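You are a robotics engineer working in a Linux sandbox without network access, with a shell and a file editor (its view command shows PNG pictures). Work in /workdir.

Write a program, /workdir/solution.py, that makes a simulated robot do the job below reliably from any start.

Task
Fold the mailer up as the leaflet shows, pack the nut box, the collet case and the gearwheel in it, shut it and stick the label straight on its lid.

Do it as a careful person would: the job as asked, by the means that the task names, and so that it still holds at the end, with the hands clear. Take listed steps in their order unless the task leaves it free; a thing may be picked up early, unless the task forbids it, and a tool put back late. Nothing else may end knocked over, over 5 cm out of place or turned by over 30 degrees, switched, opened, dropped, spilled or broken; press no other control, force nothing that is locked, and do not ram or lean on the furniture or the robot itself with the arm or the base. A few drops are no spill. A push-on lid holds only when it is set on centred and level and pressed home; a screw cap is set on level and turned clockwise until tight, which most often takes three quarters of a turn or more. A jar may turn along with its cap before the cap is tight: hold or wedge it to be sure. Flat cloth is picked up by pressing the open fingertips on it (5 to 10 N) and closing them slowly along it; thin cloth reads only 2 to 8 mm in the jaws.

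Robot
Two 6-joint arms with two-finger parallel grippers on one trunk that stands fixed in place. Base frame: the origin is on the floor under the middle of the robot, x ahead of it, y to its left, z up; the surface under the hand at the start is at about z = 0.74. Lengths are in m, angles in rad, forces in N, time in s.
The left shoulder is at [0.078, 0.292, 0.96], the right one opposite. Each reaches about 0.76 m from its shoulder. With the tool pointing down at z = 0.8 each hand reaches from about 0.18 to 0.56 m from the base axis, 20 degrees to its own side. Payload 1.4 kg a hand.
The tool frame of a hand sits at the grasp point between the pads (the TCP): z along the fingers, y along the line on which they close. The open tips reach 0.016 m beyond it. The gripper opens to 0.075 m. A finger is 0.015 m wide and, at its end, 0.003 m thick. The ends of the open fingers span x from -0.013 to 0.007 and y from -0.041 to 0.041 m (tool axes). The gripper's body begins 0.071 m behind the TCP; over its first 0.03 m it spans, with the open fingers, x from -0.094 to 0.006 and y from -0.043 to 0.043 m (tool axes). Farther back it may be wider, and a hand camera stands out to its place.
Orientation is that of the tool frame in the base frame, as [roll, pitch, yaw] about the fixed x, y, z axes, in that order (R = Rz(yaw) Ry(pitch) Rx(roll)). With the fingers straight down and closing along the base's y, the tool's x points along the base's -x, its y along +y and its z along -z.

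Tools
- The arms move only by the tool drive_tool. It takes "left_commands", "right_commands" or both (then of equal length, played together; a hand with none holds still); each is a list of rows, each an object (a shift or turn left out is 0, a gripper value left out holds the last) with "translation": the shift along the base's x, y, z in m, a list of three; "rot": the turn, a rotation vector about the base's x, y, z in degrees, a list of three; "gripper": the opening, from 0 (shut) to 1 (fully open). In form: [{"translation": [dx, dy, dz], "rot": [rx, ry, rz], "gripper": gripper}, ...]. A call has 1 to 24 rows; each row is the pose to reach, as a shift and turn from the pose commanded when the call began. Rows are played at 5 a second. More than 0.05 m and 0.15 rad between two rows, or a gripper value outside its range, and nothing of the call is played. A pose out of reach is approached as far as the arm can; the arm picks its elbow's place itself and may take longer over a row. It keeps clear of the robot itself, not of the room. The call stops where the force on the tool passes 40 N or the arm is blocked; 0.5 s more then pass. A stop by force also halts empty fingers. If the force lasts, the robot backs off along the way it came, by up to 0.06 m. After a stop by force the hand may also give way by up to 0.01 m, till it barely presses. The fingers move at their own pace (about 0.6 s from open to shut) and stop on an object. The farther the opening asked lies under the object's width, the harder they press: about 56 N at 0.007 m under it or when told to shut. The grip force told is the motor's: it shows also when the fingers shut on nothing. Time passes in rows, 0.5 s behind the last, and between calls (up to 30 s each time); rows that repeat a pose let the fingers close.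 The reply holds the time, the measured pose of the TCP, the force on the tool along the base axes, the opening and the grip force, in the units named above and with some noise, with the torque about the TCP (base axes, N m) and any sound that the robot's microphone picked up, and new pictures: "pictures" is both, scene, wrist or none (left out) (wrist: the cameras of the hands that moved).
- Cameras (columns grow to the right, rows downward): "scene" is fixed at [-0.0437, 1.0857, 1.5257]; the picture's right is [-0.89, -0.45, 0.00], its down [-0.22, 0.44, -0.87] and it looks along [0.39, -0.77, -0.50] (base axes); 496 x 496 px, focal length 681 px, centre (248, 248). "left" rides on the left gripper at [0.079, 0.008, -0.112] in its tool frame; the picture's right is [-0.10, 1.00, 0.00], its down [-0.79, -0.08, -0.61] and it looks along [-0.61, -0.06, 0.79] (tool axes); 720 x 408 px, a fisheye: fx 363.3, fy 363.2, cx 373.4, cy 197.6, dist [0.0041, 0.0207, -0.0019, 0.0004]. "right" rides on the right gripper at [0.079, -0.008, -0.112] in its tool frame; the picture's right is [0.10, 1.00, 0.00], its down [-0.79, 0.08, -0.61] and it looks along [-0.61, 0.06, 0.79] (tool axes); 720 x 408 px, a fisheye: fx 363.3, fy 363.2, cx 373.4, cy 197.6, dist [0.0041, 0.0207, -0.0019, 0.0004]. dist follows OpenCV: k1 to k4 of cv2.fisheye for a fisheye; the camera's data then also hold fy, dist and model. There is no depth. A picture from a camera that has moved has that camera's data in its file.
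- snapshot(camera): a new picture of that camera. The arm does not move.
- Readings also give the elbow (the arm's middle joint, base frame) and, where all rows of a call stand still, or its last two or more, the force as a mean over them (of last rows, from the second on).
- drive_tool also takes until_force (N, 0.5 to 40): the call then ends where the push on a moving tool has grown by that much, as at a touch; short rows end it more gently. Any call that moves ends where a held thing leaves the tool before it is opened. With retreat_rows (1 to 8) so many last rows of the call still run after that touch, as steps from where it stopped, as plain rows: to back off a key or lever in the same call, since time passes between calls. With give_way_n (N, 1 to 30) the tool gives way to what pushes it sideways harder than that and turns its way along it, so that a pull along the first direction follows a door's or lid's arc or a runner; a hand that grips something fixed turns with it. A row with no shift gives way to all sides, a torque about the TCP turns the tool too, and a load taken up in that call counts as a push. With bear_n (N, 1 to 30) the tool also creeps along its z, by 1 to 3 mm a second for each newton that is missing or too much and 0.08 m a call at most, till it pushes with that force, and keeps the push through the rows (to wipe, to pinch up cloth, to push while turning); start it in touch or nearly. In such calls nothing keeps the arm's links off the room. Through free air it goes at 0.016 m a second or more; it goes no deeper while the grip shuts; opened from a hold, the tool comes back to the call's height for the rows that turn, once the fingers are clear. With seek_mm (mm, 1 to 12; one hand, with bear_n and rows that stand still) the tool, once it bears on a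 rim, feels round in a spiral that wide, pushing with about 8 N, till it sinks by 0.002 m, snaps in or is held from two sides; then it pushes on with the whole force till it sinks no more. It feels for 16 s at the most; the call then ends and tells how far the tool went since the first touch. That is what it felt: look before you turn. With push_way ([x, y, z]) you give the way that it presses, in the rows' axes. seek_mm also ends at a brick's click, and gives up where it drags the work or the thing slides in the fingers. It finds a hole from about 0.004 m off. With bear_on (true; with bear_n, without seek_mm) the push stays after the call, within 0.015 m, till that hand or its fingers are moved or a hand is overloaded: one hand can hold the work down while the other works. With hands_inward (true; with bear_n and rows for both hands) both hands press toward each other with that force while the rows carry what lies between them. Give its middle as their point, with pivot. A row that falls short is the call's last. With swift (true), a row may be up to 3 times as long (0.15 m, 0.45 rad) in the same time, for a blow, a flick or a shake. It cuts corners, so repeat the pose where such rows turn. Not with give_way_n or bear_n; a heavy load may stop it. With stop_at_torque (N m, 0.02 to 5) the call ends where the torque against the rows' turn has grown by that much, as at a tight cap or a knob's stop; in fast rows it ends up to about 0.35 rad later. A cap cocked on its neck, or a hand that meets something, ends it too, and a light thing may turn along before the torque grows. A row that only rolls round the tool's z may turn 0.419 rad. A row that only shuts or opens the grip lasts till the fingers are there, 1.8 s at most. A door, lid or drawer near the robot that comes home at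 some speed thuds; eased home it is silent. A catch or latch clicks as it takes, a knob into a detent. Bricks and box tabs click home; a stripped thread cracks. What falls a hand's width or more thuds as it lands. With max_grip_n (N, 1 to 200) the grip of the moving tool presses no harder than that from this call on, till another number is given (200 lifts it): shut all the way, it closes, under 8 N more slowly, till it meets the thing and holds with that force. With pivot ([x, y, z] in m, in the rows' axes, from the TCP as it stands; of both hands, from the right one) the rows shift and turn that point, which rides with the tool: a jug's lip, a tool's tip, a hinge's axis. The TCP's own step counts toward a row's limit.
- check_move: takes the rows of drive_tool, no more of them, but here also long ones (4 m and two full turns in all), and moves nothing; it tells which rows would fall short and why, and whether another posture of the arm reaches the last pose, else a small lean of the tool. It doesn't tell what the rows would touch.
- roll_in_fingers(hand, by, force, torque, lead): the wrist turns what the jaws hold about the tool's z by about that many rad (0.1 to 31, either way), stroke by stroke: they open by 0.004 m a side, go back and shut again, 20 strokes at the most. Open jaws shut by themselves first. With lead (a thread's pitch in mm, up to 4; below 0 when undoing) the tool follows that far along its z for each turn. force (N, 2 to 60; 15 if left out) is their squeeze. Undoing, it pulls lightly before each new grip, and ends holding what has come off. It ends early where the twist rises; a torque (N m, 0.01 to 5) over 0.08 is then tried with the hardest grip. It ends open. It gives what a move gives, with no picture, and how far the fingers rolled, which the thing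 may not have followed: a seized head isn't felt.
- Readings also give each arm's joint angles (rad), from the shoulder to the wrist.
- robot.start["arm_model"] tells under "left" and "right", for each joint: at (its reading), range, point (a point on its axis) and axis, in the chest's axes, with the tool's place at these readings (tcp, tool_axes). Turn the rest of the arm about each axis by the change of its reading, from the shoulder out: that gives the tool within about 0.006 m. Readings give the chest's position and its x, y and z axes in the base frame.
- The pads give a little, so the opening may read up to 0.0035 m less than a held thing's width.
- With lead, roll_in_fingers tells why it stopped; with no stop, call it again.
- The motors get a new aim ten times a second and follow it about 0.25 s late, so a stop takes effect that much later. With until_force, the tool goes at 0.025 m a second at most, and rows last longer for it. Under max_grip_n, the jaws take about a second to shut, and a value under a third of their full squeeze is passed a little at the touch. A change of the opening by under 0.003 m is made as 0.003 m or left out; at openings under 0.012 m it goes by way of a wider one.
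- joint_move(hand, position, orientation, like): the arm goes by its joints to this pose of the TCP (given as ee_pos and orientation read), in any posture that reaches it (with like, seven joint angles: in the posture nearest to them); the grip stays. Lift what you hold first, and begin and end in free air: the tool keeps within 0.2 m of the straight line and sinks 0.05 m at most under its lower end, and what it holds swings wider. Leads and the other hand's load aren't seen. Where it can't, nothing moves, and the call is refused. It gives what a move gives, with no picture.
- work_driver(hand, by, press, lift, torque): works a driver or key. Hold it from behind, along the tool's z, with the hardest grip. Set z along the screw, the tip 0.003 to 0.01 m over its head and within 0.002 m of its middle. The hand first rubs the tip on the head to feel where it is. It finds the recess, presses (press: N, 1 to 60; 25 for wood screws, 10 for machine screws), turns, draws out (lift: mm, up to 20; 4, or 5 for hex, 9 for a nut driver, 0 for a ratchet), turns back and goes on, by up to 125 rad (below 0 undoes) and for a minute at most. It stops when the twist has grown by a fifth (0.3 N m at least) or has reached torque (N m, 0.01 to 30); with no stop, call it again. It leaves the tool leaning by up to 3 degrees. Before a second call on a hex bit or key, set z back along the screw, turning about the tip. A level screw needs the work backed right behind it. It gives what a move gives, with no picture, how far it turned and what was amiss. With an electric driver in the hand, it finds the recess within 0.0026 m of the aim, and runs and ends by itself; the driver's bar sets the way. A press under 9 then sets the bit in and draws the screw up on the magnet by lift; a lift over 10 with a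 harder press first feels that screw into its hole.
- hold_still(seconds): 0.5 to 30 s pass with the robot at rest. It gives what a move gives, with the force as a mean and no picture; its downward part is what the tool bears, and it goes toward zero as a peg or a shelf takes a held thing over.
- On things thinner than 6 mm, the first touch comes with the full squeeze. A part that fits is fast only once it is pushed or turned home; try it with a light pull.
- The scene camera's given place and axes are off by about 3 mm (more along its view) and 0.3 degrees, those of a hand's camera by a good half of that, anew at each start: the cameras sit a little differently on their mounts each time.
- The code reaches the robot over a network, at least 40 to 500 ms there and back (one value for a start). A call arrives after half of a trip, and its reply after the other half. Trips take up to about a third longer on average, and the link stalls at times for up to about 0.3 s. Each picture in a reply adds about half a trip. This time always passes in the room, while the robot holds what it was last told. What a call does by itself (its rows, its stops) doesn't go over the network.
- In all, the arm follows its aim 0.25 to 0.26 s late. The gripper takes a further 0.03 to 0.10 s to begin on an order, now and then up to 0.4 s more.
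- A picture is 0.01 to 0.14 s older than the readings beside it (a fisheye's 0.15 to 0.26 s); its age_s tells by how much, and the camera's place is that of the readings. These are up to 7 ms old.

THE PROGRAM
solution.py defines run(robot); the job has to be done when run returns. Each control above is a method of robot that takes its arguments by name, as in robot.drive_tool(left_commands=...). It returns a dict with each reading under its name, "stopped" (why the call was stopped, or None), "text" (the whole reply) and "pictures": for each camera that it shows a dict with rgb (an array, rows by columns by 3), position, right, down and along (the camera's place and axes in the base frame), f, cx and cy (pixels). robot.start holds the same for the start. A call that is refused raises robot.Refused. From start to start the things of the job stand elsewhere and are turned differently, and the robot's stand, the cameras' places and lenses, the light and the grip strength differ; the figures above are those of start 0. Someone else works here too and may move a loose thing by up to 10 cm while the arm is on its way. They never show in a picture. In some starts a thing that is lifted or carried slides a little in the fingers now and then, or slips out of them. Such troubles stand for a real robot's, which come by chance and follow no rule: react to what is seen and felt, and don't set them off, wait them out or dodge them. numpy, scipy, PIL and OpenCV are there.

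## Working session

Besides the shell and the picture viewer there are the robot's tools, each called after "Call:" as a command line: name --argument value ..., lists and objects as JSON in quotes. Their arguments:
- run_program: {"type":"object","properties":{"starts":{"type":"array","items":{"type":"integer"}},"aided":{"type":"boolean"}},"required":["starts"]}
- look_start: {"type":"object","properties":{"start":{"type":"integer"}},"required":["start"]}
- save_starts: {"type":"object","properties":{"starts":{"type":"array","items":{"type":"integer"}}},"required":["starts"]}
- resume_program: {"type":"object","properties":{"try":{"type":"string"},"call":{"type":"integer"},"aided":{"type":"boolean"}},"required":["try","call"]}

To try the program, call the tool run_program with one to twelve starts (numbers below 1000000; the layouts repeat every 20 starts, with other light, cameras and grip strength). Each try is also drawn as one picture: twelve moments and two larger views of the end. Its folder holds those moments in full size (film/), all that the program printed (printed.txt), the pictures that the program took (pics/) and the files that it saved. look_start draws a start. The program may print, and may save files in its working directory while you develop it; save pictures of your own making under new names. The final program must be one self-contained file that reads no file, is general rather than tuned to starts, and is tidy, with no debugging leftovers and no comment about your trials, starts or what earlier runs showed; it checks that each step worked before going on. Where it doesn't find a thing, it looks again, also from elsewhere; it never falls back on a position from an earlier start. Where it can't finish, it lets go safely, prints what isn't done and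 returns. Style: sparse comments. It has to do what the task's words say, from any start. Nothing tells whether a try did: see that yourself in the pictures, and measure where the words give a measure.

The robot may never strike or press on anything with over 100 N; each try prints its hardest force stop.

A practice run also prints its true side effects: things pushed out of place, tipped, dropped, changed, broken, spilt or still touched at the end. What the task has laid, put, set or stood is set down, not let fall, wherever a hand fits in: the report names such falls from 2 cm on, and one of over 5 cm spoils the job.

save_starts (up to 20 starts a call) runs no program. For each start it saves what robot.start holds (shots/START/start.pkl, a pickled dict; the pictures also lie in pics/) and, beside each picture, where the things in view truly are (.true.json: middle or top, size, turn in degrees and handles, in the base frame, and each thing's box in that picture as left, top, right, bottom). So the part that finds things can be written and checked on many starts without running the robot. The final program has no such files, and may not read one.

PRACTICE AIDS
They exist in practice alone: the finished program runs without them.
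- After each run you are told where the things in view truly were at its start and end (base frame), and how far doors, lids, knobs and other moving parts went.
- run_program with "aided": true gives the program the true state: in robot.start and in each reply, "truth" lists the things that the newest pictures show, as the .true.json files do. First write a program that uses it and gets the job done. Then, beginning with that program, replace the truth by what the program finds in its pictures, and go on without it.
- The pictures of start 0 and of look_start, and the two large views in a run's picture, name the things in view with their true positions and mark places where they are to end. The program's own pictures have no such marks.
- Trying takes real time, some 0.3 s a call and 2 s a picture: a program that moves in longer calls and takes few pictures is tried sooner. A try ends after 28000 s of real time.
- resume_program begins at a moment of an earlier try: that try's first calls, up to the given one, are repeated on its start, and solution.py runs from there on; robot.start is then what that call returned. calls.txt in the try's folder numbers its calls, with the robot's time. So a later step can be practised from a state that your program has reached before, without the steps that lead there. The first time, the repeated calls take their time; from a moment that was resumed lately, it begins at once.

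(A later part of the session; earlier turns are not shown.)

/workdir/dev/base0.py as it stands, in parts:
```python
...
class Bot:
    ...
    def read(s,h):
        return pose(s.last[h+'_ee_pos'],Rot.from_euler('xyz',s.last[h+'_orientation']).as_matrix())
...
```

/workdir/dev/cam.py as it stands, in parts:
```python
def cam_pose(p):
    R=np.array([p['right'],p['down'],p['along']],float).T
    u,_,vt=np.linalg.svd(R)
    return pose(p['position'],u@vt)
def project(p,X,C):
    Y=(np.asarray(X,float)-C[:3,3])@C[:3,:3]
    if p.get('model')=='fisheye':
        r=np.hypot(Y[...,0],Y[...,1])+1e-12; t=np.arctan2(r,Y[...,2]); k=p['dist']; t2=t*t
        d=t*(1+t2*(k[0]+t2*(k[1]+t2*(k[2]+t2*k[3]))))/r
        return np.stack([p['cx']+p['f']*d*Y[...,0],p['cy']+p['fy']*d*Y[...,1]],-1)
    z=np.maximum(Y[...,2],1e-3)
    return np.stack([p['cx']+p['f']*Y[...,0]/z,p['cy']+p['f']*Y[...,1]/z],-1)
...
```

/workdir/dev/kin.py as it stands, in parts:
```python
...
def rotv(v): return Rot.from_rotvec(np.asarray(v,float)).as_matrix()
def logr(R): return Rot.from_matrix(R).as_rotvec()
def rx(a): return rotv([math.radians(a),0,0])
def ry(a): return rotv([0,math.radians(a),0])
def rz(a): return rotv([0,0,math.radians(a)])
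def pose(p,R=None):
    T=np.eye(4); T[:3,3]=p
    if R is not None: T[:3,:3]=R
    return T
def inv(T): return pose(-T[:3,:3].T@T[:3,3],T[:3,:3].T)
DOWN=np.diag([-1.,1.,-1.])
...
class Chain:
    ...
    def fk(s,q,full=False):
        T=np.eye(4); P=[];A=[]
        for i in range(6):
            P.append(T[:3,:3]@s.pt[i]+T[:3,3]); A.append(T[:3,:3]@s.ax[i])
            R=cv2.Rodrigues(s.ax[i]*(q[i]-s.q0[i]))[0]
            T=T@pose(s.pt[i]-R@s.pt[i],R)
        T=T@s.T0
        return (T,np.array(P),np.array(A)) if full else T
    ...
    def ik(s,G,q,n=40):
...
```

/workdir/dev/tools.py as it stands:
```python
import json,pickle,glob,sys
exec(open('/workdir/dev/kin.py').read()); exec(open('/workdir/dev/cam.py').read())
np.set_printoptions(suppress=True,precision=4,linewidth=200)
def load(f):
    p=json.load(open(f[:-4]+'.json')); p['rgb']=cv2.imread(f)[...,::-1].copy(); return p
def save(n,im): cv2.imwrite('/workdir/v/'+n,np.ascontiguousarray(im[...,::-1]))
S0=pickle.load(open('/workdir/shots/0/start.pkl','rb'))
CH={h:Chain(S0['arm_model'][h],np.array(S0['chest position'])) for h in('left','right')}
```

View /workdir/v/a.png

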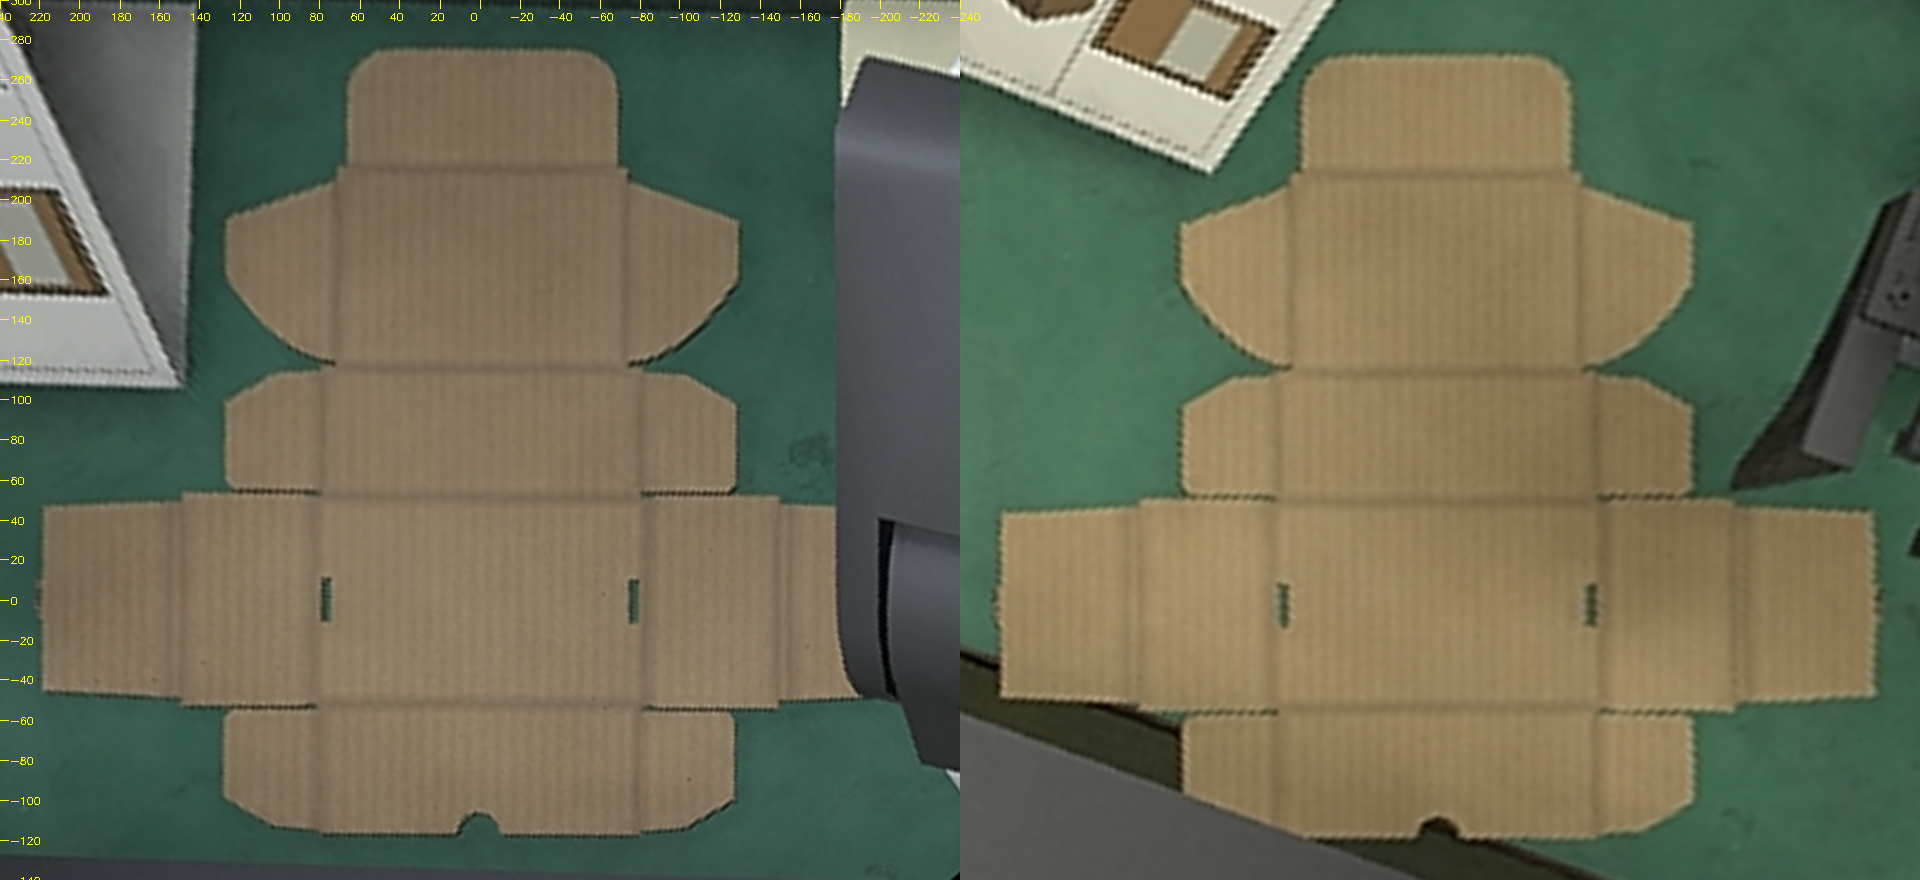

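```bash
cd /workdir/dev; cat > flat.py <<'E'
HALF=np.array([(-116.5,10),(-116.5,80),(-114.5,80),(-112,105),(-99,128),(-57,128),(-53,128),(-53,148.3),(-49,148.3),(-46.5,218.1),(46.5,218.1),(49,148.3),(53,148.3),(53,128),(57,128),(99,128),(112,105),(114.5,80),(118.5,76),(121,83),(128,97),(141,113),(157,125),(165,128),(190,128),(209,72.5),(215.5,72.5),(215.5,68),(258,68),(266,65),(272,59),(275,50),(275,0)])*1e-3
def outline(step=0.005):
    P=[];N=[]
    for sg in(1,-1):
        for a,b in zip(HALF[:-1],HALF[1:]):
            L=np.linalg.norm(b-a)
            if L<0.011: continue
            t=(b-a)/L; n=np.array([-t[1],t[0]])
            for u in np.linspace(0.003,L-0.003,max(2,int(L/step))):
                P.append((a+t*u)*[1,sg]); N.append(n*[1,sg])
    return np.array(P),np.array(N)
def cardness(rgb):
    f=cv2.GaussianBlur(rgb.astype(np.float32),(0,0),0.7)
    return (f[...,0]-f[...,1])/(f.sum(-1)+30), f.sum(-1)/3
def fit_flat(p,C,F,it=(40,25,15,10,6,4,3,3)):
    P,N=outline(); P3=np.c_[P,np.full(len(P),0.0005)]@F[:3,:3].T+F[:3,3]; N3=np.c_[N,0*N[:,0]]@F[:3,:3].T
    f=cv2.GaussianBlur(p['rgb'].astype(np.float32),(0,0),0.7); H,W=f.shape[:2]
    card=f[...,0]-f[...,1]; br=f.sum(-1)/3
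    C=C.copy()
    for w in it:
        uv=project(p,P3,C); T3=np.cross([0,0,1],N3); t=project(p,P3+1e-3*T3,C)-uv; n=np.c_[t[:,1],-t[:,0]]; n/=np.linalg.norm(n,axis=1)[:,None]
        n*=np.sign(((project(p,P3+1e-3*N3,C)-uv)*n).sum(1))[:,None]
        s=np.arange(-w-3,w+3.1,0.5); Q=(uv[:,None]+s[None,:,None]*n[:,None]).astype(np.float32)
        v=cv2.remap(card,Q[...,0],Q[...,1],cv2.INTER_LINEAR); b=cv2.remap(br,Q[...,0],Q[...,1],cv2.INTER_LINEAR)
        g=v[:,:-4]-v[:,4:]; ss=s[2:-2]
        k=np.clip(g[:,4:-4].argmax(1)+4,5,len(ss)-6); i=np.arange(len(k))
        wg=np.maximum(np.stack([g[i,k+j] for j in range(-4,5)],1)-0.4*g[i,k][:,None],0)+1e-9
        d=ss[k]+0.5*(wg*np.arange(-4,5)).sum(1)/wg.sum(1)
        ok=(g[i,k]>15)&(v[i,k+6]<-15)&(v[i,k-2]>5)&(uv[:,0]>4)&(uv[:,0]<W-5)&(uv[:,1]>4)&(uv[:,1]<H-5)
        tg=uv+d[:,None]*n
        for _ in range(3):
            u0=project(p,P3,C); r=((tg-u0)*n).sum(1); Jm=[]
            for j in range(6):
                e=np.zeros(6); e[j]=1e-5
                Jm.append(((project(p,P3,C@pose(e[:3],rotv(e[3:])))-u0)*n).sum(1)/1e-5)
            Jm=np.array(Jm).T; wt=ok/(1+(r/(0.25*w))**2)
            Hs=Jm.T@(Jm*wt[:,None])
            e=np.linalg.solve(Hs+np.diag([1e4*w]*3+[1e3*w]*3),Jm.T@(wt*r)); C=C@pose(e[:3],rotv(e[3:]))
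    return C,r,ok,uv,Hs
E
cat > an1.py <<'E'
exec(open('/workdir/dev/tools.py').read()); exec(open('/workdir/dev/flat.py').read())
ims=[]
for s,F in((0,pose([0.4203,-0.0668,0.7425],rz(-2.15))),(9,pose([0.3797,-0.0858,0.7425],rz(6)))):
    st,out=pickle.load(open(f'/workdir/runs/003_start{s}/survey.pkl','rb'))
    for r in out:
        h=r['hand']; p=r['pictures'][h]; C0=cam_pose(p); T=pose(r[h+'_ee_pos'],Rot.from_euler('xyz',r[h+'_orientation']).as_matrix())
        C,res,ok,uv,Hs=fit_flat(p,C0,F)
        Tt=C@inv(C0)@T
        print(s,h[0],r['cmd'][:3,3],'cmd-read',np.round(1e3*(T[:3,3]-r['cmd'][:3,3]),1),'true-read',np.round(1e3*(Tt[:3,3]-T[:3,3]),1),np.round(np.degrees(logr(Tt[:3,:3]@T[:3,:3].T)),1),ok.sum(),'%.2f'%np.median(abs(res[ok])))
        im=p['rgb'].copy()
        for u,o in zip(uv,ok): cv2.circle(im,(int(round(u[0])),int(round(u[1]))),1,(255,0,0) if o else (0,0,255),-1)
        ims.append(im)
save('a.png',np.vstack([np.hstack(ims[i:i+2]) for i in(0,6,12)]))
E
python3 an1.py
```

```text
0 r [ 0.37  -0.067  0.86 ] cmd-read [-1.8  1.2  0.3] true-read [ 2.2 -3.7 -3.5] [-0.1  0.6 -3.6] 155 0.28
0 r [ 0.37  -0.007  0.86 ] cmd-read [-0.4  1.3  1. ] true-read [ 2.2 -3.9 -4.4] [-0.3  0.6 -3.6] 172 0.31
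0 r [ 0.37  -0.067  0.86 ] cmd-read [ 1.2  2.3 -0.6] true-read [ 1.6 -2.7 -3.8] [-0.2  0.6 -3.4] 158 0.24
0 r [ 0.37  -0.127  0.86 ] cmd-read [1.2 0.8 0. ] true-read [ 1.8 -2.6 -3.3] [ 0.1  0.5 -3.5] 187 0.27
0 r [ 0.37  -0.067  0.86 ] cmd-read [ 0.5 -0.1  1.5] true-read [ 2.2 -3.3 -3.6] [-0.1  0.6 -3.5] 159 0.28
0 r [ 0.42  -0.067  0.8  ] cmd-read [-1.1  0.9  3.7] true-read [ 1.2 -2.5 -3.9] [-0.2  0.4 -3.5] 134 0.24
0 r [ 0.42  -0.097  0.85 ] cmd-read [-0.2 -0.8 -3.7] true-read [ 1.5 -3.9 -4.2] [ 0.2  0.5 -3.6] 136 0.28
0 r [ 0.42  -0.097  0.85 ] cmd-read [-0.5 -1.  -2. ] true-read [-0.5 -3.7 -4.5] [ 0.   0.6 -3.8] 106 0.15
0 r [ 0.42  -0.097  0.85 ] cmd-read [-0.8  0.7  0.8] true-read [ 0.5 -2.5 -3.7] [ 0.2  0.6 -3.3] 137 0.30
0 r [ 0.42  -0.117  0.8  ] cmd-read [-0.2 -0.5  0.7] true-read [-0.7 -1.5 -2.6] [ 0.2  2.1 -2.9] 116 0.13
0 r [ 0.42  -0.067  0.85 ] cmd-read [0.6 0.  0.9] true-read [ 1.7 -4.4 -3.7] [ 0.   0.6 -3.5] 158 0.26
0 r [ 0.32  -0.067  0.8  ] cmd-read [-0.2  1.5 -2.8] true-read [ 3.9 -5.2 -4.6] [ 0.9  0.8 -2.9] 170 0.30
0 r [ 0.42  -0.167  0.85 ] cmd-read [-2.2 -0.5 -2.1] true-read [ 2.  -1.5 -2.7] [-0.3  0.1 -3.7] 158 0.23
0 l [ 0.37  -0.067  0.86 ] cmd-read [-0.3  0.2 -0.1] true-read [ 6.   5.2 -5.5] [ 2.  -0.3 -2.2] 153 0.22
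0 l [ 0.37  -0.007  0.86 ] cmd-read [-2.5  0.   0. ] true-read [ 5.6  4.2 -3.4] [ 1.9 -0.2 -2.3] 180 0.27
0 l [ 0.37  -0.067  0.86 ] cmd-read [-2.3  2.   3.2] true-read [ 6.1  4.9 -5.1] [ 2.  -0.3 -2.2] 153 0.23
0 l [ 0.37  -0.067  0.86 ] cmd-read [-2.3  2.   3.2] true-read [ 6.1  4.9 -5.1] [ 2.  -0.3 -2.2] 153 0.23
0 l [ 0.42  -0.017  0.8  ] cmd-read [-1.3  0.4 -1.5] true-read [ 3.9 -1.2 -4.4] [ 1.9 -1.1 -1.5] 112 0.14
0 l [ 0.32  -0.067  0.8  ] cmd-read [ 0.1 -0.6  1.3] true-read [ 8.8  6.8 -3.7] [ 3.1 -0.5 -1.7] 180 0.38
9 r [ 0.33  -0.086  0.86 ] cmd-read [-0.6  0.6  2.5] true-read [ 6.3 -1.2 -1.9] [-3.2 -1.  -0.6] 171 0.23
9 r [ 0.33  -0.026  0.86 ] cmd-read [ 0.2 -1.6  1.2] true-read [ 7.6 -2.5 -2.3] [-3.  -1.3 -0.7] 172 0.26
9 r [ 0.33  -0.086  0.86 ] cmd-read [-0.8 -0.3 -1.1] true-read [ 6.8 -1.7 -2.2] [-3.2 -1.  -0.6] 171 0.22
9 r [ 0.33  -0.146  0.86 ] cmd-read [-0.6 -1.3 -2.5] true-read [ 5.9 -1.4 -1.5] [-3.1 -0.6 -0.6] 195 0.27
9 r [ 0.33  -0.086  0.86 ] cmd-read [-0.7 -1.9 -0.9] true-read [ 7.3 -1.8 -2. ] [-3.1 -1.  -0.7] 173 0.23
9 r [ 0.38  -0.086  0.8  ] cmd-read [-0.7 -1.3  0.5] true-read [ 5.5 -0.3 -1.8] [-3.2 -1.  -0.6] 109 0.22
9 r [ 0.38  -0.116  0.85 ] cmd-read [ 1.1 -0.1 -2.5] true-read [ 4.9 -0.3 -0.1] [-2.9 -0.8 -0.8] 119 0.36
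9 r [ 0.38  -0.116  0.85 ] cmd-read [ 0.2 -1.  -1.6] true-read [ 3.  -0.6  0.1] [-2.7 -1.1 -0.8] 127 0.15
9 r [ 0.38  -0.116  0.85 ] cmd-read [-0.7  1.2  1.2] true-read [4.3 1.1 0.2] [-2.9 -0.8 -0.5] 125 0.33
9 r [ 0.38  -0.136  0.8  ] cmd-read [-1.1 -0.3  1.6] true-read [ 0.6  1.6 -2.2] [-3.   0.5 -0.8] 142 0.11
9 r [ 0.38  -0.086  0.85 ] cmd-read [-0.1 -0.3  1.4] true-read [ 5.8 -4.  -2.4] [-3.  -0.6 -0.7] 164 0.29
9 r [ 0.28  -0.086  0.8  ] cmd-read [ 1.7 -1.1  0.5] true-read [ 9.9 -3.3 -0.1] [-2.2 -1.4 -1.3] 204 0.35
9 r [ 0.38  -0.186  0.85 ] cmd-read [ 0.  -1.8  1.8] true-read [ 5.9 -0.6 -1.5] [-3.1 -0.3 -0.2] 158 0.23
9 l [ 0.33  -0.086  0.86 ] cmd-read [-0.5  1.1  2.8] true-read [-1.   5.3  2.6] [-1.1  1.2  0.9] 170 0.27
9 l [ 0.33  -0.026  0.86 ] cmd-read [-0.8 -2.1 -0.3] true-read [-2.5  3.7  3.7] [-1.1  1.1  0.9] 167 0.24
9 l [ 0.33  -0.086  0.86 ] cmd-read [-1.3 -1.   2.6] true-read [-1.7  4.6  3. ] [-1.   1.3  0.8] 176 0.25
9 l [ 0.33  -0.086  0.86 ] cmd-read [-1.3 -1.   2.6] true-read [-1.6  4.6  3. ] [-1.   1.3  0.8] 175 0.26
9 l [ 0.38  -0.086  0.8  ] cmd-read [-0.5 -1.4  3.9] true-read [-1.4  3.2  3. ] [-1.   1.1  0.8] 127 0.24
9 l [ 0.38  -0.036  0.8  ] cmd-read [-1.5  0.1 -2.6] true-read [1.1 8.7 1.8] [-1.   1.1  0.1] 121 0.20
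9 l [ 0.38  -0.086  0.85 ] cmd-read [-0.2 -0.3  1. ] true-read [-2.7  3.2  3. ] [-1.1  1.   0.7] 174 0.24
9 l [ 0.28  -0.086  0.8  ] cmd-read [ 2.1  1.2 -1.7] true-read [-3.2  7.3 -1.1] [-0.6  1.5  0.4] 203 0.34
9 l [0.38  0.014 0.85 ] cmd-read [2.  2.  2.1] true-read [0.5 2.4 5.3] [-1.4  0.4  1.3] 162 0.20
```

View /workdir/v/a.png

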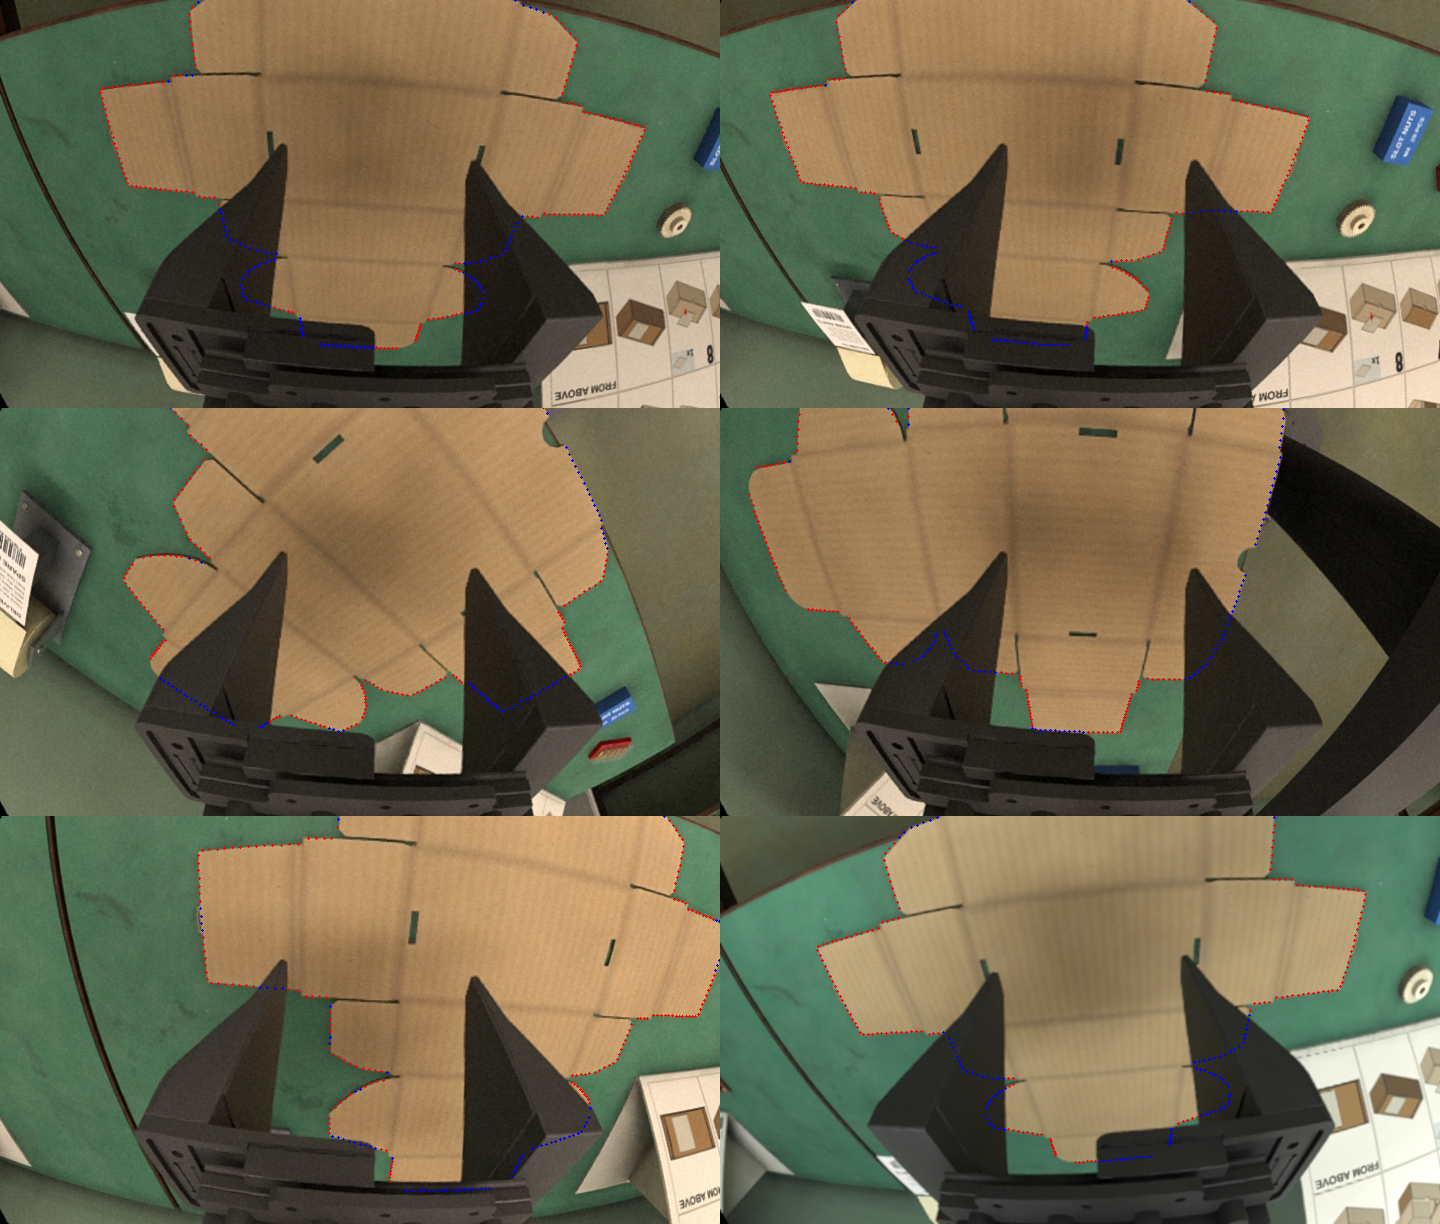

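```bash
cd /workdir/dev; cat > an2.py <<'E'
exec(open('/workdir/dev/tools.py').read()); exec(open('/workdir/dev/flat.py').read())
from scipy.optimize import least_squares
for s,F in((0,pose([0.4203,-0.0668,0.7425],rz(-2.15))),(9,pose([0.3797,-0.0858,0.7425],rz(6)))):
    st,out=pickle.load(open(f'/workdir/runs/003_start{s}/survey.pkl','rb'))
    for h in('right','left'):
        ch=Chain(st['arm_model'][h],np.array(st['chest position'])); D=[]
        for r in out:
            if r['hand']!=h: continue
            p=r['pictures'][h]; C0=cam_pose(p); T=pose(r[h+'_ee_pos'],Rot.from_euler('xyz',r[h+'_orientation']).as_matrix())
            C,res,ok,uv,Hs=fit_flat(p,C0,F); q=np.array(r[h+'_joint angles'])[J]
            D.append((q,T,inv(T)@C0,C,Hs))
        print(s,h,'fk err',max(np.linalg.norm(ch.fk(q)[:3,3]-T[:3,3]) for q,T,*_ in D),'mount',D[0][2][:3,3],np.degrees(logr(D[0][2][:3,:3])), np.std([d[2][:3,3] for d in D],0))
        def res(x,mode,show=False):
            o=[]
            for q,T,M,C,Hs in D:
                Tt=ch.fk(q+x[:6])@inv(ch.fk(q))@T
                if mode==1: Tt=pose(Tt[:3,3]+x[12:15],rotv(x[15:18])@Tt[:3,:3])
                Cm=Tt@M@pose(x[6:9],rotv(x[9:12])); E=inv(Cm)@C
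                Tm=C@inv(M@pose(x[6:9],rotv(x[9:12])))
                e=np.r_[(Tm[:3,3]-Tt[:3,3])*1e3,np.degrees(logr(Tm[:3,:3]@Tt[:3,:3].T))]
                if show: print('   ',np.round(e,1),np.round(q,2))
                o.append(e/[1,1,1,.25,.25,.25])
            return np.r_[np.concatenate(o),x[:6]/0.05,x[6:9]/0.002,x[9:12]/0.003,x[12:15]/0.005,x[15:18]/0.05]
        for mode in(0,1):
            f=least_squares(res,np.zeros(18),args=(mode,),x_scale=1e-2); x=f.x
            print(' mode',mode,'cost',round(f.cost,1),'dq',np.round(np.degrees(x[:6]),2),'mount',np.round(x[6:9]*1e3,1),np.round(np.degrees(x[9:12]),2),np.round(x[12:15]*1e3,1),np.round(np.degrees(x[15:]),2))
            if mode==0 and h=='right': res(x,mode,True)
E
python3 an2.py
```

```text
0 right fk err 0.0008021608010076071 mount [ 0.079  -0.0086 -0.1117] [-30.528  -27.6644  81.1265] [0.0004 0.0003 0.0003]
 mode 0 cost 17.5 dq [-0.69  0.27  0.02  0.28 -0.37  2.78] mount [-1.4 -0.7  2.5] [-0.12 -0.06 -0.  ] [0. 0. 0.] [0. 0. 0.]
    [ 0.1 -0.5  0.2 -0.1  0.  -0.1] [0.59 0.65 1.44 1.05 1.57 0.58]
    [-0.6 -0.5 -0.5 -0.2  0.1 -0.1] [0.7  0.8  1.18 1.16 1.57 0.69]
    [-0.5  0.5 -0.2 -0.1  0.1  0.1] [0.58 0.67 1.41 1.06 1.57 0.59]
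    [ 0.4  0.3  0.3  0.1 -0.   0. ] [0.46 0.55 1.6  1.   1.57 0.46]
    [ 0.1 -0.1  0.  -0.  -0.  -0. ] [0.58 0.65 1.43 1.05 1.57 0.58]
    [-0.6  1.3 -0.1 -0.2 -0.2  0. ] [0.53 0.9  1.24 1.   1.57 0.53]
    [ 0.8 -0.9 -0.2  0.1 -0.  -0.1] [ 0.54  0.81  1.23  1.11  1.57 -0.24]
    [-0.2 -0.6 -0.3 -0.1 -0.  -0.3] [ 0.6   0.72  1.37  1.05  1.57 -0.97]
    [-0.3  0.4  0.2  0.1  0.   0.2] [ 0.54  0.8   1.23  1.12  1.57 -0.25]
    [ 0.2  0.3  0.4 -0.1  0.1  0.1] [ 0.37  0.57  1.84  0.52  1.09 -1.15]
    [-0.4  0.   0.2  0.1  0.   0. ] [0.49 0.78 1.27 1.1  1.57 1.01]
    [ 1.2 -2.  -1.2 -0.   0.2  0.3] [0.8  0.38 2.16 0.29 1.88 0.76]
    [ 1.4  1.7  1.   0.  -0.5 -0.2] [0.3  0.84 1.21 1.26 1.52 0.29]
 mode 1 cost 10.8 dq [-0.27  0.08  0.27  0.59 -1.14  3.13] mount [-1.3 -0.9  2.5] [-0.09 -0.05  0.  ] [ 5.  -3.5 -0.6] [-0.49 -0.74 -0.08]
0 left fk err 0.0008615141809368277 mount [ 0.0795  0.0081 -0.113 ] [-28.3346 -31.3389  91.7754] [0.0003 0.0003 0.0002]
 mode 0 cost 13.7 dq [-0.02  1.08 -1.15  1.19  1.52 -2.26] mount [-0.5  2.6  3.6] [0.01 0.08 0.08] [0. 0. 0.] [0. 0. 0.]
 mode 1 cost 5.9 dq [ 0.04  0.5   0.05  1.02  0.96 -2.34] mount [0.5 0.8 3.6] [-0.01  0.02  0.02] [ 5.2 -2.5  1.5] [ 0.21 -0.7   0.18]
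9 right fk err 0.0006599308879329238 mount [ 0.0795 -0.0085 -0.1118] [-30.6408 -27.6886  81.1181] [0.0003 0.0006 0.0002]
 mode 0 cost 25.6 dq [ 0.65  0.94 -1.55  1.58  2.91  1.31] mount [0.6 1.6 3.7] [-0.11 -0.06 -0.06] [0. 0. 0.] [0. 0. 0.]
    [-0.4  0.7 -0.1 -0.2  0.   0.1] [0.6  0.48 1.7  0.96 1.57 0.6 ]
    [ 1.1 -1.   0.1 -0.1 -0.  -0.1] [0.71 0.62 1.49 1.03 1.57 0.71]
    [ 0.1  0.2 -0.4 -0.2  0.  -0. ] [0.6  0.5  1.7  0.95 1.57 0.6 ]
    [-0.8  1.1 -0.4  0.  -0.   0. ] [0.45 0.39 1.85 0.9  1.57 0.46]
    [ 0.5  0.1 -0.2 -0.1 -0.  -0.1] [0.6  0.48 1.71 0.94 1.57 0.59]
    [-0.5  1.5  0.8 -0.2 -0.2  0. ] [0.53 0.73 1.56 0.85 1.57 0.53]
    [ 0.8 -0.7  0.5  0.1  0.1 -0.2] [ 0.55  0.63  1.52  0.99  1.57 -0.23]
    [ 1.3 -1.4 -0.5  0.1 -0.1 -0.2] [ 0.62  0.56  1.64  0.95  1.57 -0.95]
    [0.2 0.7 0.7 0.1 0.1 0.1] [ 0.56  0.62  1.53  0.99  1.57 -0.23]
    [-0.7  1.  -0.2 -0.1  0.1  0.2] [ 0.36  0.43  2.06  0.45  1.09 -1.16]
    [-0.3  0.1  0.6  0.1  0.1 -0. ] [0.49 0.6  1.57 0.97 1.57 1.01]
    [ 0.7 -3.  -1.5 -0.1  0.2  0.1] [0.84 0.25 2.33 0.27 1.89 0.8 ]
    [ 1.1  2.1  0.5  0.2 -0.3 -0. ] [0.28 0.66 1.5  1.14 1.52 0.28]
 mode 1 cost 11.6 dq [ 0.64 -0.1   0.22  1.09  2.28  1.48] mount [0.4 1.1 3.2] [-0.11 -0.05 -0.04] [7.  2.2 0.2] [-0.45 -0.54  0.16]
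9 left fk err 0.0009328570000211214 mount [ 0.0794  0.0083 -0.1132] [-28.5332 -31.4036  91.7798] [0.0003 0.0004 0.0002]
 mode 0 cost 17.0 dq [-0.86 -0.54  1.19 -0.57 -1.59 -0.07] mount [ 1.7 -0.6 -4. ] [-0.08 -0.02 -0.05] [0. 0. 0.] [0. 0. 0.]
 mode 1 cost 11.4 dq [-0.28 -0.15  0.78 -0.37 -2.43  0.25] mount [ 0.9 -1.  -3.2] [-0.   -0.01 -0.03] [5.5 5.6 1.7] [ 0.41 -0.85  0.32]
```

```bash
cd /workdir/dev; cat > base1.py <<'E'
import json,pickle,time
from scipy.optimize import least_squares
np.set_printoptions(suppress=True,precision=4,linewidth=200)
TIP=np.array([-0.003,0,0.016])
HANDS=('left','right')
def aim(tip,yaw=0,pitch=0,roll=0,spin=0,off=TIP):
    R=rz(yaw)@ry(-pitch)@rx(roll)@rz(spin)@DOWN
    return pose(np.asarray(tip,float)-R@off,R)
def lerp(A,B,u): return pose(A[:3,3]+(B[:3,3]-A[:3,3])*u,rotv(logr(B[:3,:3]@A[:3,:3].T)*u)@A[:3,:3])
class Bot:
    def __init__(s,robot):
        s.r=robot; s.last=robot.start
        s.ch={h:Chain(ARM[h],np.array([0,0,0.96])) for h in HANDS}
        s.cmd={h:s.read(h) for h in HANDS}
        s.dq={h:np.zeros(6) for h in HANDS}; s.mount={h:np.eye(4) for h in HANDS}
        s.goal=dict(s.cmd); s.log=[]; s.n=0
    def q(s,h,r=None): return np.array((r or s.last)[h+'_joint angles'])[J]
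    def read(s,h,r=None):
        r=r or s.last
        return pose(r[h+'_ee_pos'],Rot.from_euler('xyz',r[h+'_orientation']).as_matrix())
    def true(s,h,r=None):
        q=s.q(h,r); return s.ch[h].fk(q+s.dq[h])@inv(s.ch[h].fk(q))@s.read(h,r)
    def tip(s,h): T=s.true(h); return T[:3,3]+T[:3,:3]@TIP
    def cam(s,h,r):
        if h=='scene': return cam_pose(r['pictures'][h])
        return s.true(h,r)@inv(s.read(h,r))@cam_pose(r['pictures'][h])@s.mount[h]
    def tocmd(s,h,G,q):
        q,e=s.ch[h].ik(G,q)
        if e>2e-3: print('  unreachable',h,G[:3,3],round(e,4),q)
        return s.ch[h].fk(q-s.dq[h])@inv(s.ch[h].fk(q))@G,q
    def go(s,left=None,right=None,gl=None,gr=None,step=0.03,turn=0.12,hold=0,**kw):
        G={'left':left,'right':right}; g={'left':gl,'right':gr}
        hs=[h for h in G if G[h] is not None or g[h] is not None]
        W={h:[s.goal[h]]+([s.goal[h]] if G[h] is None else G[h] if isinstance(G[h],list) else [G[h]]) for h in hs}
        m=max(len(w) for w in W.values()); P={h:[] for h in hs}
        for h in hs: W[h]+=[W[h][-1]]*(m-len(W[h]))
        for i in range(m-1):
            n=max(1,max(int(math.ceil(max(np.linalg.norm(W[h][i+1][:3,3]-W[h][i][:3,3])/step,np.linalg.norm(logr(W[h][i+1][:3,:3]@W[h][i][:3,:3].T))/turn)-1e-6)) for h in hs))
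            for h in hs: P[h]+=[lerp(W[h][i],W[h][i+1],k/n) for k in range(1,n+1)]
        for h in hs: P[h]+=[P[h][-1]]*hold
        return s.path(P,g,**kw)
    def path(s,P,g={},pictures=None,**kw):
        n=len(next(iter(P.values())))
        for i in range(0,n,24):
            a={}
            for h in P:
                A=s.cmd[h]; rows=[]; q=s.q(h)
                for k,G in enumerate(P[h][i:i+24]):
                    T,q=s.tocmd(h,G,q)
                    row={'translation':(T[:3,3]-A[:3,3]).tolist(),'rot':np.degrees(logr(T[:3,:3]@A[:3,:3].T)).tolist()}
                    if g.get(h) is not None: row['gripper']=float(g[h] if np.isscalar(g[h]) else g[h][i+k])
                    rows.append(row)
                a[h+'_commands']=rows; s.cmd[h]=T; s.goal[h]=G
            if pictures and i+24>=n: a['pictures']=pictures
            s.last=s.r.drive_tool(**a,**kw); s.n+=1
            extra=[l for l in s.last['text'].split('\n') if l.split(':')[0] not in s.last or 'sound' in l]
            if extra: print('  TEXT',extra)
            if s.last['stopped']:
                print('  STOP',s.last['stopped'])
                for h in P: s.cmd[h]=s.read(h); s.goal[h]=s.true(h)
                break
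        if pictures: s.keep(s.last)
        return s.last
    def keep(s,r):
        s.log.append({'truth':r.get('truth'),'T':{h:s.true(h) for h in HANDS},'pics':{c:dict(p,C=s.cam(c,r)) for c,p in r['pictures'].items()},'r':{k:v for k,v in r.items() if k!='pictures'}})
    def snap(s,c):
        r=s.r.snapshot(camera=c); s.n+=1; s.last=dict(s.last,**r); s.keep(s.last); return s.last
    def state(s):
        return dict(cmd=s.cmd,dq=s.dq,mount=s.mount,goal=s.goal,n=s.n)
    def tell(s,tag,h=None,F=np.eye(4),cam=None):
        if cam: s.snap(cam)
        o=f'{tag} n={s.n}'
        for k in([h] if h else []):
            o+=f" tip {np.round(1e3*(inv(F)@np.r_[s.tip(k),1])[:3],1)} lag {np.round(1e3*F[:3,:3].T@(s.goal[k][:3,3]-s.true(k)[:3,3]),1)} F {s.last[k+'_wrist_force']} op {s.last[k+'_opening']}"
        if cam:
            for t in s.last.get('truth',[]):
                if t['name']=='mailer': o+=f" | M {t['centre']} {t['yaw']} {t['tilt']}"
                if 'now' in t and abs(t['now'])>0.5: o+=f" | {''.join(w[0] for w in t['name'].split()[1:])} {t['now']:.0f}"
        print(o)
def true_frame(truth):
    m=[t for t in truth if t['name']=='mailer'][0]
    return pose([m['centre'][0],m['centre'][1],0.74],rz(m['yaw']+90))
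def calibrate(b,F):
    c=F[:3,3]; D={h:[] for h in HANDS}; F2=F@pose([0,0,0.0025])
    for h,o,sg in(('left','right',1),('right','left',-1)):
        b.go(**{o:pose([0.27,-sg*0.38,0.97],DOWN)})
        for dx,dy,z,yaw,p in[(-0.08,0.03,0.87,0,0),(-0.09,0.0,0.79,-30,20),(0,0.06,0.80,-80,15),(-0.03,0.12,0.84,-20,0)]:
            r=b.go(**{h:aim([c[0]+dx,c[1]+sg*dy,z],sg*yaw,p)},hold=2,pictures='wrist'); p=r['pictures'][h]
            C,res,ok,uv,Hs=fit_flat(p,cam_pose(p),F2); D[h].append((b.q(h),b.read(h),inv(b.read(h))@cam_pose(p),C))
        b.go(**{h:aim([c[0]-0.03,c[1]+sg*0.15,0.9])})
    def res(x):
        o=[x[24:26]/0.001,x[26:]/0.006]; E=F@pose([x[24],x[25],0],rotv([0,0,x[26]]))@inv(F)
        for i,h in enumerate(HANDS):
            y=x[12*i:12*i+12]; o+=[y[:6]/0.03,y[6:9]/0.0012,y[9:]/0.002]
            for q,T,M,C in D[h]:
                Tt=b.ch[h].fk(q+y[:6])@inv(b.ch[h].fk(q))@T; Tm=E@C@inv(M@pose(y[6:9],rotv(y[9:])))
                o+=[(Tm[:3,3]-Tt[:3,3])*1e3,np.degrees(logr(Tm[:3,:3]@Tt[:3,:3].T))*4]
        return np.concatenate(o)
    f=least_squares(res,np.zeros(27),x_scale=1e-2); x=f.x; print('cal cost',f.cost,x[24:])
    for i,h in enumerate(HANDS):
        y=x[12*i:12*i+12]; b.dq[h]=y[:6]; b.mount[h]=pose(y[6:9],rotv(y[9:])); b.goal[h]=b.true(h)
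    return F@pose([x[24],x[25],0],rotv([0,0,x[26]]))
def dump(b,name='log.pkl',**kw): pickle.dump(dict(log=b.log,state=b.state(),**kw),open(name,'wb'))
E
python3 - <<'E'
import pickle
d=pickle.load(open('/workdir/shots/0/start.pkl','rb'))
open('/workdir/dev/arm.py','w').write('ARM='+repr(d['arm_model'])+'\n')
E
cat > e3.py <<'E'
def run(robot):
    b=Bot(robot); F=calibrate(b,true_frame(robot.start['truth']))
    print('STATE',b.n,repr({k:{h:v[h].round(6).tolist() for h in HANDS} for k,v in b.state().items() if k!='n'}),F.round(6).tolist())
    A=lambda x,y,z,*a,**k:F@aim([x/1e3,y/1e3,z/1e3],*a,**k)
    b.go(left=aim([0.33,0.1,0.90],-60,0),right=aim([0.3,-0.2,0.88],60,10),gl=0,hold=2)
    for yaw in(0,-45,-90):
        b.go(left=aim([0.36,0.02,0.80],yaw,0),right=aim([0.31,-0.16,0.86],75,0),hold=2,pictures='wrist')
    b.go(left=A(20,110,60,-70,25),right=A(-135,-20,50,0,20),gl=0,gr=0,hold=2)
    b.go(left=A(20,110,8,-70,25),right=A(-128,-20,8,0,20),hold=1); b.tell('above','left',F); b.tell('above','right',F)
    for z in(4,0,-4,-8,-12):
        b.go(left=A(20,110,z,-70,25),hold=2); b.tell(f'l {z}','left',F)
    for z in(2,-2,-5):
        b.go(right=A(-128,-20,z,0,20),hold=2); b.tell(f'r {z}','right',F)
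    for x in(-120,-114,-108):
        b.go(right=A(x,-20,-3,0,20),hold=2); b.tell(f'r {x}','right',F)
    b.tell('push','right',F,'scene')
    for x,z in((-108,6),(-106,14),(-100,24),(-85,32),(-70,38),(-55,40)):
        b.go(right=A(x,-20,z,0,20),step=0.004,hold=1); b.tell(f'r {x} {z}','right',F,'scene')
    b.go(right=A(-110,-20,50,0,20),hold=2); b.tell('off','right',F,'scene')
    for x,z in((-35,35),(-20,28),(-5,22)):
        b.go(right=A(x,-20,z,0,20),step=0.01,hold=1); b.tell(f'r {x} {z}','right',F,'scene')
        b.go(right=A(-110,-20,50,0,20),hold=2); b.tell('off','right',F,'scene')
    robot.hold_still(seconds=20); b.tell('later','right',F,'scene'); b.snap('right')
    dump(b,F=F)
E
cat > mk <<'E'
#!/bin/bash
cd /workdir/dev; cat kin.py cam.py flat.py arm.py base1.py "$@" > ../solution.py; python3 -m py_compile ../solution.py
E
chmod +x mk; ./mk e3.py
```

```text
(no output)
```

Call:
run_program --starts '[9]' --aided true

```text
start 9: the program ran to its end; ended at 100 s after 59 calls; force stops 0; side effects: none; picture: runs/004_start9/film.png
truly, at the start (base frame, m): mailer middle [0.38, -0.086, 0.741], turned -84.0 degrees; nut box middle [0.446, 0.284, 0.748], turned 22.0 degrees; mailer inside top [0.384, -0.085, 0.743], turned -84.0 degrees; collet case middle [0.367, 0.377, 0.748], turned -94.0 degrees; gearwheel middle [0.304, 0.219, 0.748], turned -131.0 degrees; label middle [0.56, -0.28, 0.806], turned -90.0 degrees; mailer left inner wall middle [0.36, 0.1, 0.741], turned to -0.0 degrees (shut 90.0, open 0.0); mailer front wall middle [0.296, -0.095, 0.741], turned to 0.0 degrees (shut 90.0, open 0.0); mailer left wall top middle [0.364, 0.065, 0.741], turned to -0.0 degrees (shut 90.0, open 0.0); mailer left front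 ear middle [0.287, 0.007, 0.741], turned to -0.0 degrees (shut 90.0, open 0.0); mailer left outer wall middle [0.367, 0.03, 0.741], turned to -0.0 degrees (shut 90.0, open 0.0); mailer right front ear middle [0.308, -0.197, 0.741], turned to -0.0 degrees (shut 90.0, open 0.0); mailer left back ear middle [0.451, 0.025, 0.741], turned to 0.0 degrees (shut 90.0, open 0.0); mailer right outer wall middle [0.392, -0.201, 0.741], turned to -0.0 degrees (shut 90.0, open 0.0); mailer back wall middle [0.463, -0.077, 0.741], turned to -0.0 degrees (shut 90.0, open 0.0); leaflet middle [0.634, 0.293, 0.873], turned -91.0 degrees
truly, at the end (base frame, m): mailer middle [0.38, -0.086, 0.741], turned -84.0 degrees; nut box middle [0.446, 0.284, 0.748], turned 22.0 degrees; mailer inside top [0.384, -0.085, 0.743], turned -84.0 degrees; collet case middle [0.367, 0.377, 0.748], turned -94.0 degrees; gearwheel middle [0.304, 0.219, 0.748], turned -131.0 degrees; label middle [0.56, -0.28, 0.806], turned -90.0 degrees; mailer left outer wall middle [0.367, 0.03, 0.741], turned to -0.0 degrees (shut 90.0, open 0.0); mailer left wall top middle [0.364, 0.065, 0.741], turned to -0.0 degrees (shut 90.0, open 0.0); mailer left back ear middle [0.451, 0.025, 0.741], turned to 0.0 degrees (shut 90.0, open 0.0); mailer left inner wall middle [0.36, 0.1, 0.741], turned to -0.0 degrees (shut 90.0, open 0.0); mailer left front ear middle [0.287, 0.007, 0.741], turned to -0.0 degrees (shut 90.0, open 0.0); mailer front wall middle [0.296, -0.095, 0.741], turned to 0.0 degrees (shut 90.0, open 0.0); mailer right front ear middle [0.308, -0.197, 0.741], turned to -0.0 degrees (shut 90.0, open 0.0); mailer back wall middle [0.463, -0.077, 0.741], turned to -0.0 degrees (shut 90.0, open 0.0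); mailer left lid wing middle [0.535, 0.027, 0.741], turned to 0.0 degrees (shut 90.0, open 0.0); mailer right outer wall middle [0.392, -0.201, 0.741], turned to -0.0 degrees (shut 90.0, open 0.0)
truly, parts that move: mailer left inner wall turns from 90 (shut) to 0 (open) degrees: -0 at the start, -0 to -0 on the way, -0 at the end; mailer front wall turns from 90 (shut) to 0 (open) degrees: 0 at the start, 0 to 0 on the way, 0 at the end; mailer left wall top turns from 90 (shut) to 0 (open) degrees: -0 at the start, -0 to -0 on the way, -0 at the end; mailer left front ear turns from 90 (shut) to 0 (open) degrees: -0 at the start, -0 to -0 on the way, -0 at the end; mailer left outer wall turns from 90 (shut) to 0 (open) degrees: -0 at the start, -0 to -0 on the way, -0 at the end; mailer right front ear turns from 90 (shut) to 0 (open) degrees: -0 at the start, -0 to -0 on the way, -0 at the end; mailer left back ear turns from 90 (shut) to 0 (open) degrees: 0 at the start, 0 to 0 on the way, 0 at the end; mailer right outer wall turns from 90 (shut) to 0 (open) degrees: -0 at the start, -0 to -0 on the way, -0 at the end
.8   1.6 -27.8] F [0.0, -0.2, -0.2] op 0.0
l -12 n=23 tip [ 18.3 111.6  14.8] lag [  3.7   1.  -27.6] F [0.4, 0.1, 0.7] op 0.0
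r 2 n=24 tip [-131.7  -18.6   34.9] lag [  3.7  -1.3 -32.9] F [0.5, -0.2, 0.0] op 0.0
r -2 n=25 tip [-131.7  -18.6   34.9] lag [  3.7  -1.3 -36.9] F [-0.4, 0.7, 0.8] op 0.0
r -5 n=26 tip [-131.7  -18.6   34.9] lag [  3.7  -1.3 -39.9] F [0.1, -0.1, 0.0] op 0.0
r -120 n=27 tip [-123.8  -19.9   36.4] lag [  3.9  -0.1 -39.4] F [-0.9, -0.1, -0.2] op 0.0
r -114 n=28 tip [-117.6  -19.1   36.5] lag [  3.7  -0.8 -39.5] F [-1.9, 0.3, 0.4] op 0.0
r -108 n=29 tip [-112.8  -20.    36.2] lag [  4.9  -0.  -39.2] F [-0.9, 0.1, 1.0] op 0.0
push n=30 tip [-112.8  -20.    36.2] lag [  4.9  -0.  -39.2] F [-0.9, 0.1, 1.0] op 0.0 | M [0.38, -0.086, 0.741] -84.0 0
r -108 6 n=32 tip [-113.3  -20.2   43.6] lag [  5.3   0.1 -37.6] F [0.3, 0.6, -0.9] op 0.0 | M [0.38, -0.086, 0.741] -84.0 0
r -106 14 n=34 tip [-110.9  -20.4   50.5] lag [  4.9   0.3 -36.5] F [-0.3, -0.9, -0.4] op 0.0 | M [0.38, -0.086, 0.741] -84.0 0
r -100 24 n=36 tip [-105.6  -20.1   61. ] lag [  5.5   0.  -37. ] F [-0.3, 0.4, -0.7] op 0.0 | M [0.38, -0.086, 0.741] -84.0 0
r -85 32 n=38 tip [-89.2 -19.3  70.7] lag [  4.3  -0.7 -38.7] F [-0.1, -1.3, 0.4] op 0.0 | M [0.38, -0.086, 0.741] -84.0 0
r -70 38 n=40 tip [-74.3 -19.8  76.9] lag [  4.4  -0.2 -38.9] F [-1.1, -0.1, -0.8] op 0.0 | M [0.38, -0.086, 0.741] -84.0 0
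r -55 40 n=42 tip [-58.8 -19.3  78.4] lag [  3.8  -0.8 -38.4] F [-1.2, -1.1, -0.3] op 0.0 | M [0.38, -0.086, 0.741] -84.0 0
off n=44 tip [-113.1  -19.    87.6] lag [  3.1  -0.9 -37.5] F [0.3, 0.5, 0.1] op 0.0 | M [0.38, -0.086, 0.741] -84.0 0
r -35 35 n=46 tip [-39.9 -20.5  74.1] lag [  4.9   0.4 -39.1] F [-2.1, -0.4, 0.6] op 0.0 | M [0.38, -0.086, 0.741] -84.0 0
off n=48 tip [-112.5  -18.    87.7] lag [  2.5  -2.  -37.7] F [0.5, 1.5, 0.2] op 0.0 | M [0.38, -0.086, 0.741] -84.0 0
r -20 28 n=50 tip [-25.6 -20.   66. ] lag [  5.5  -0.1 -38.1] F [-1.0, -0.6, -0.2] op 0.0 | M [0.38, -0.086, 0.741] -84.0 0
off n=52 tip [-114.3  -18.7   86.4] lag [  4.4  -1.3 -36.4] F [1.7, -0.6, -0.8] op 0.0 | M [0.38, -0.086, 0.741] -84.0 0
r -5 22 n=54 tip [ -8.1 -18.7  62.9] lag [  3.1  -1.4 -40.9] F [0.6, -0.2, -0.4] op 0.0 | M [0.38, -0.086, 0.741] -84.0 0
off n=56 tip [-113.3  -20.4   88.8] lag [  3.4   0.5 -38.8] F [0.8, -0.5, -0.3] op 0.0 | M [0.38, -0.086, 0.741] -84.0 0
later n=57 tip [-113.3  -20.4   88.8] lag [  3.4   0.5 -38.8] F [0.8, -0.5, -0.3] op 0.0 | M [0.38, -0.086, 0.741] -84.0 0
```

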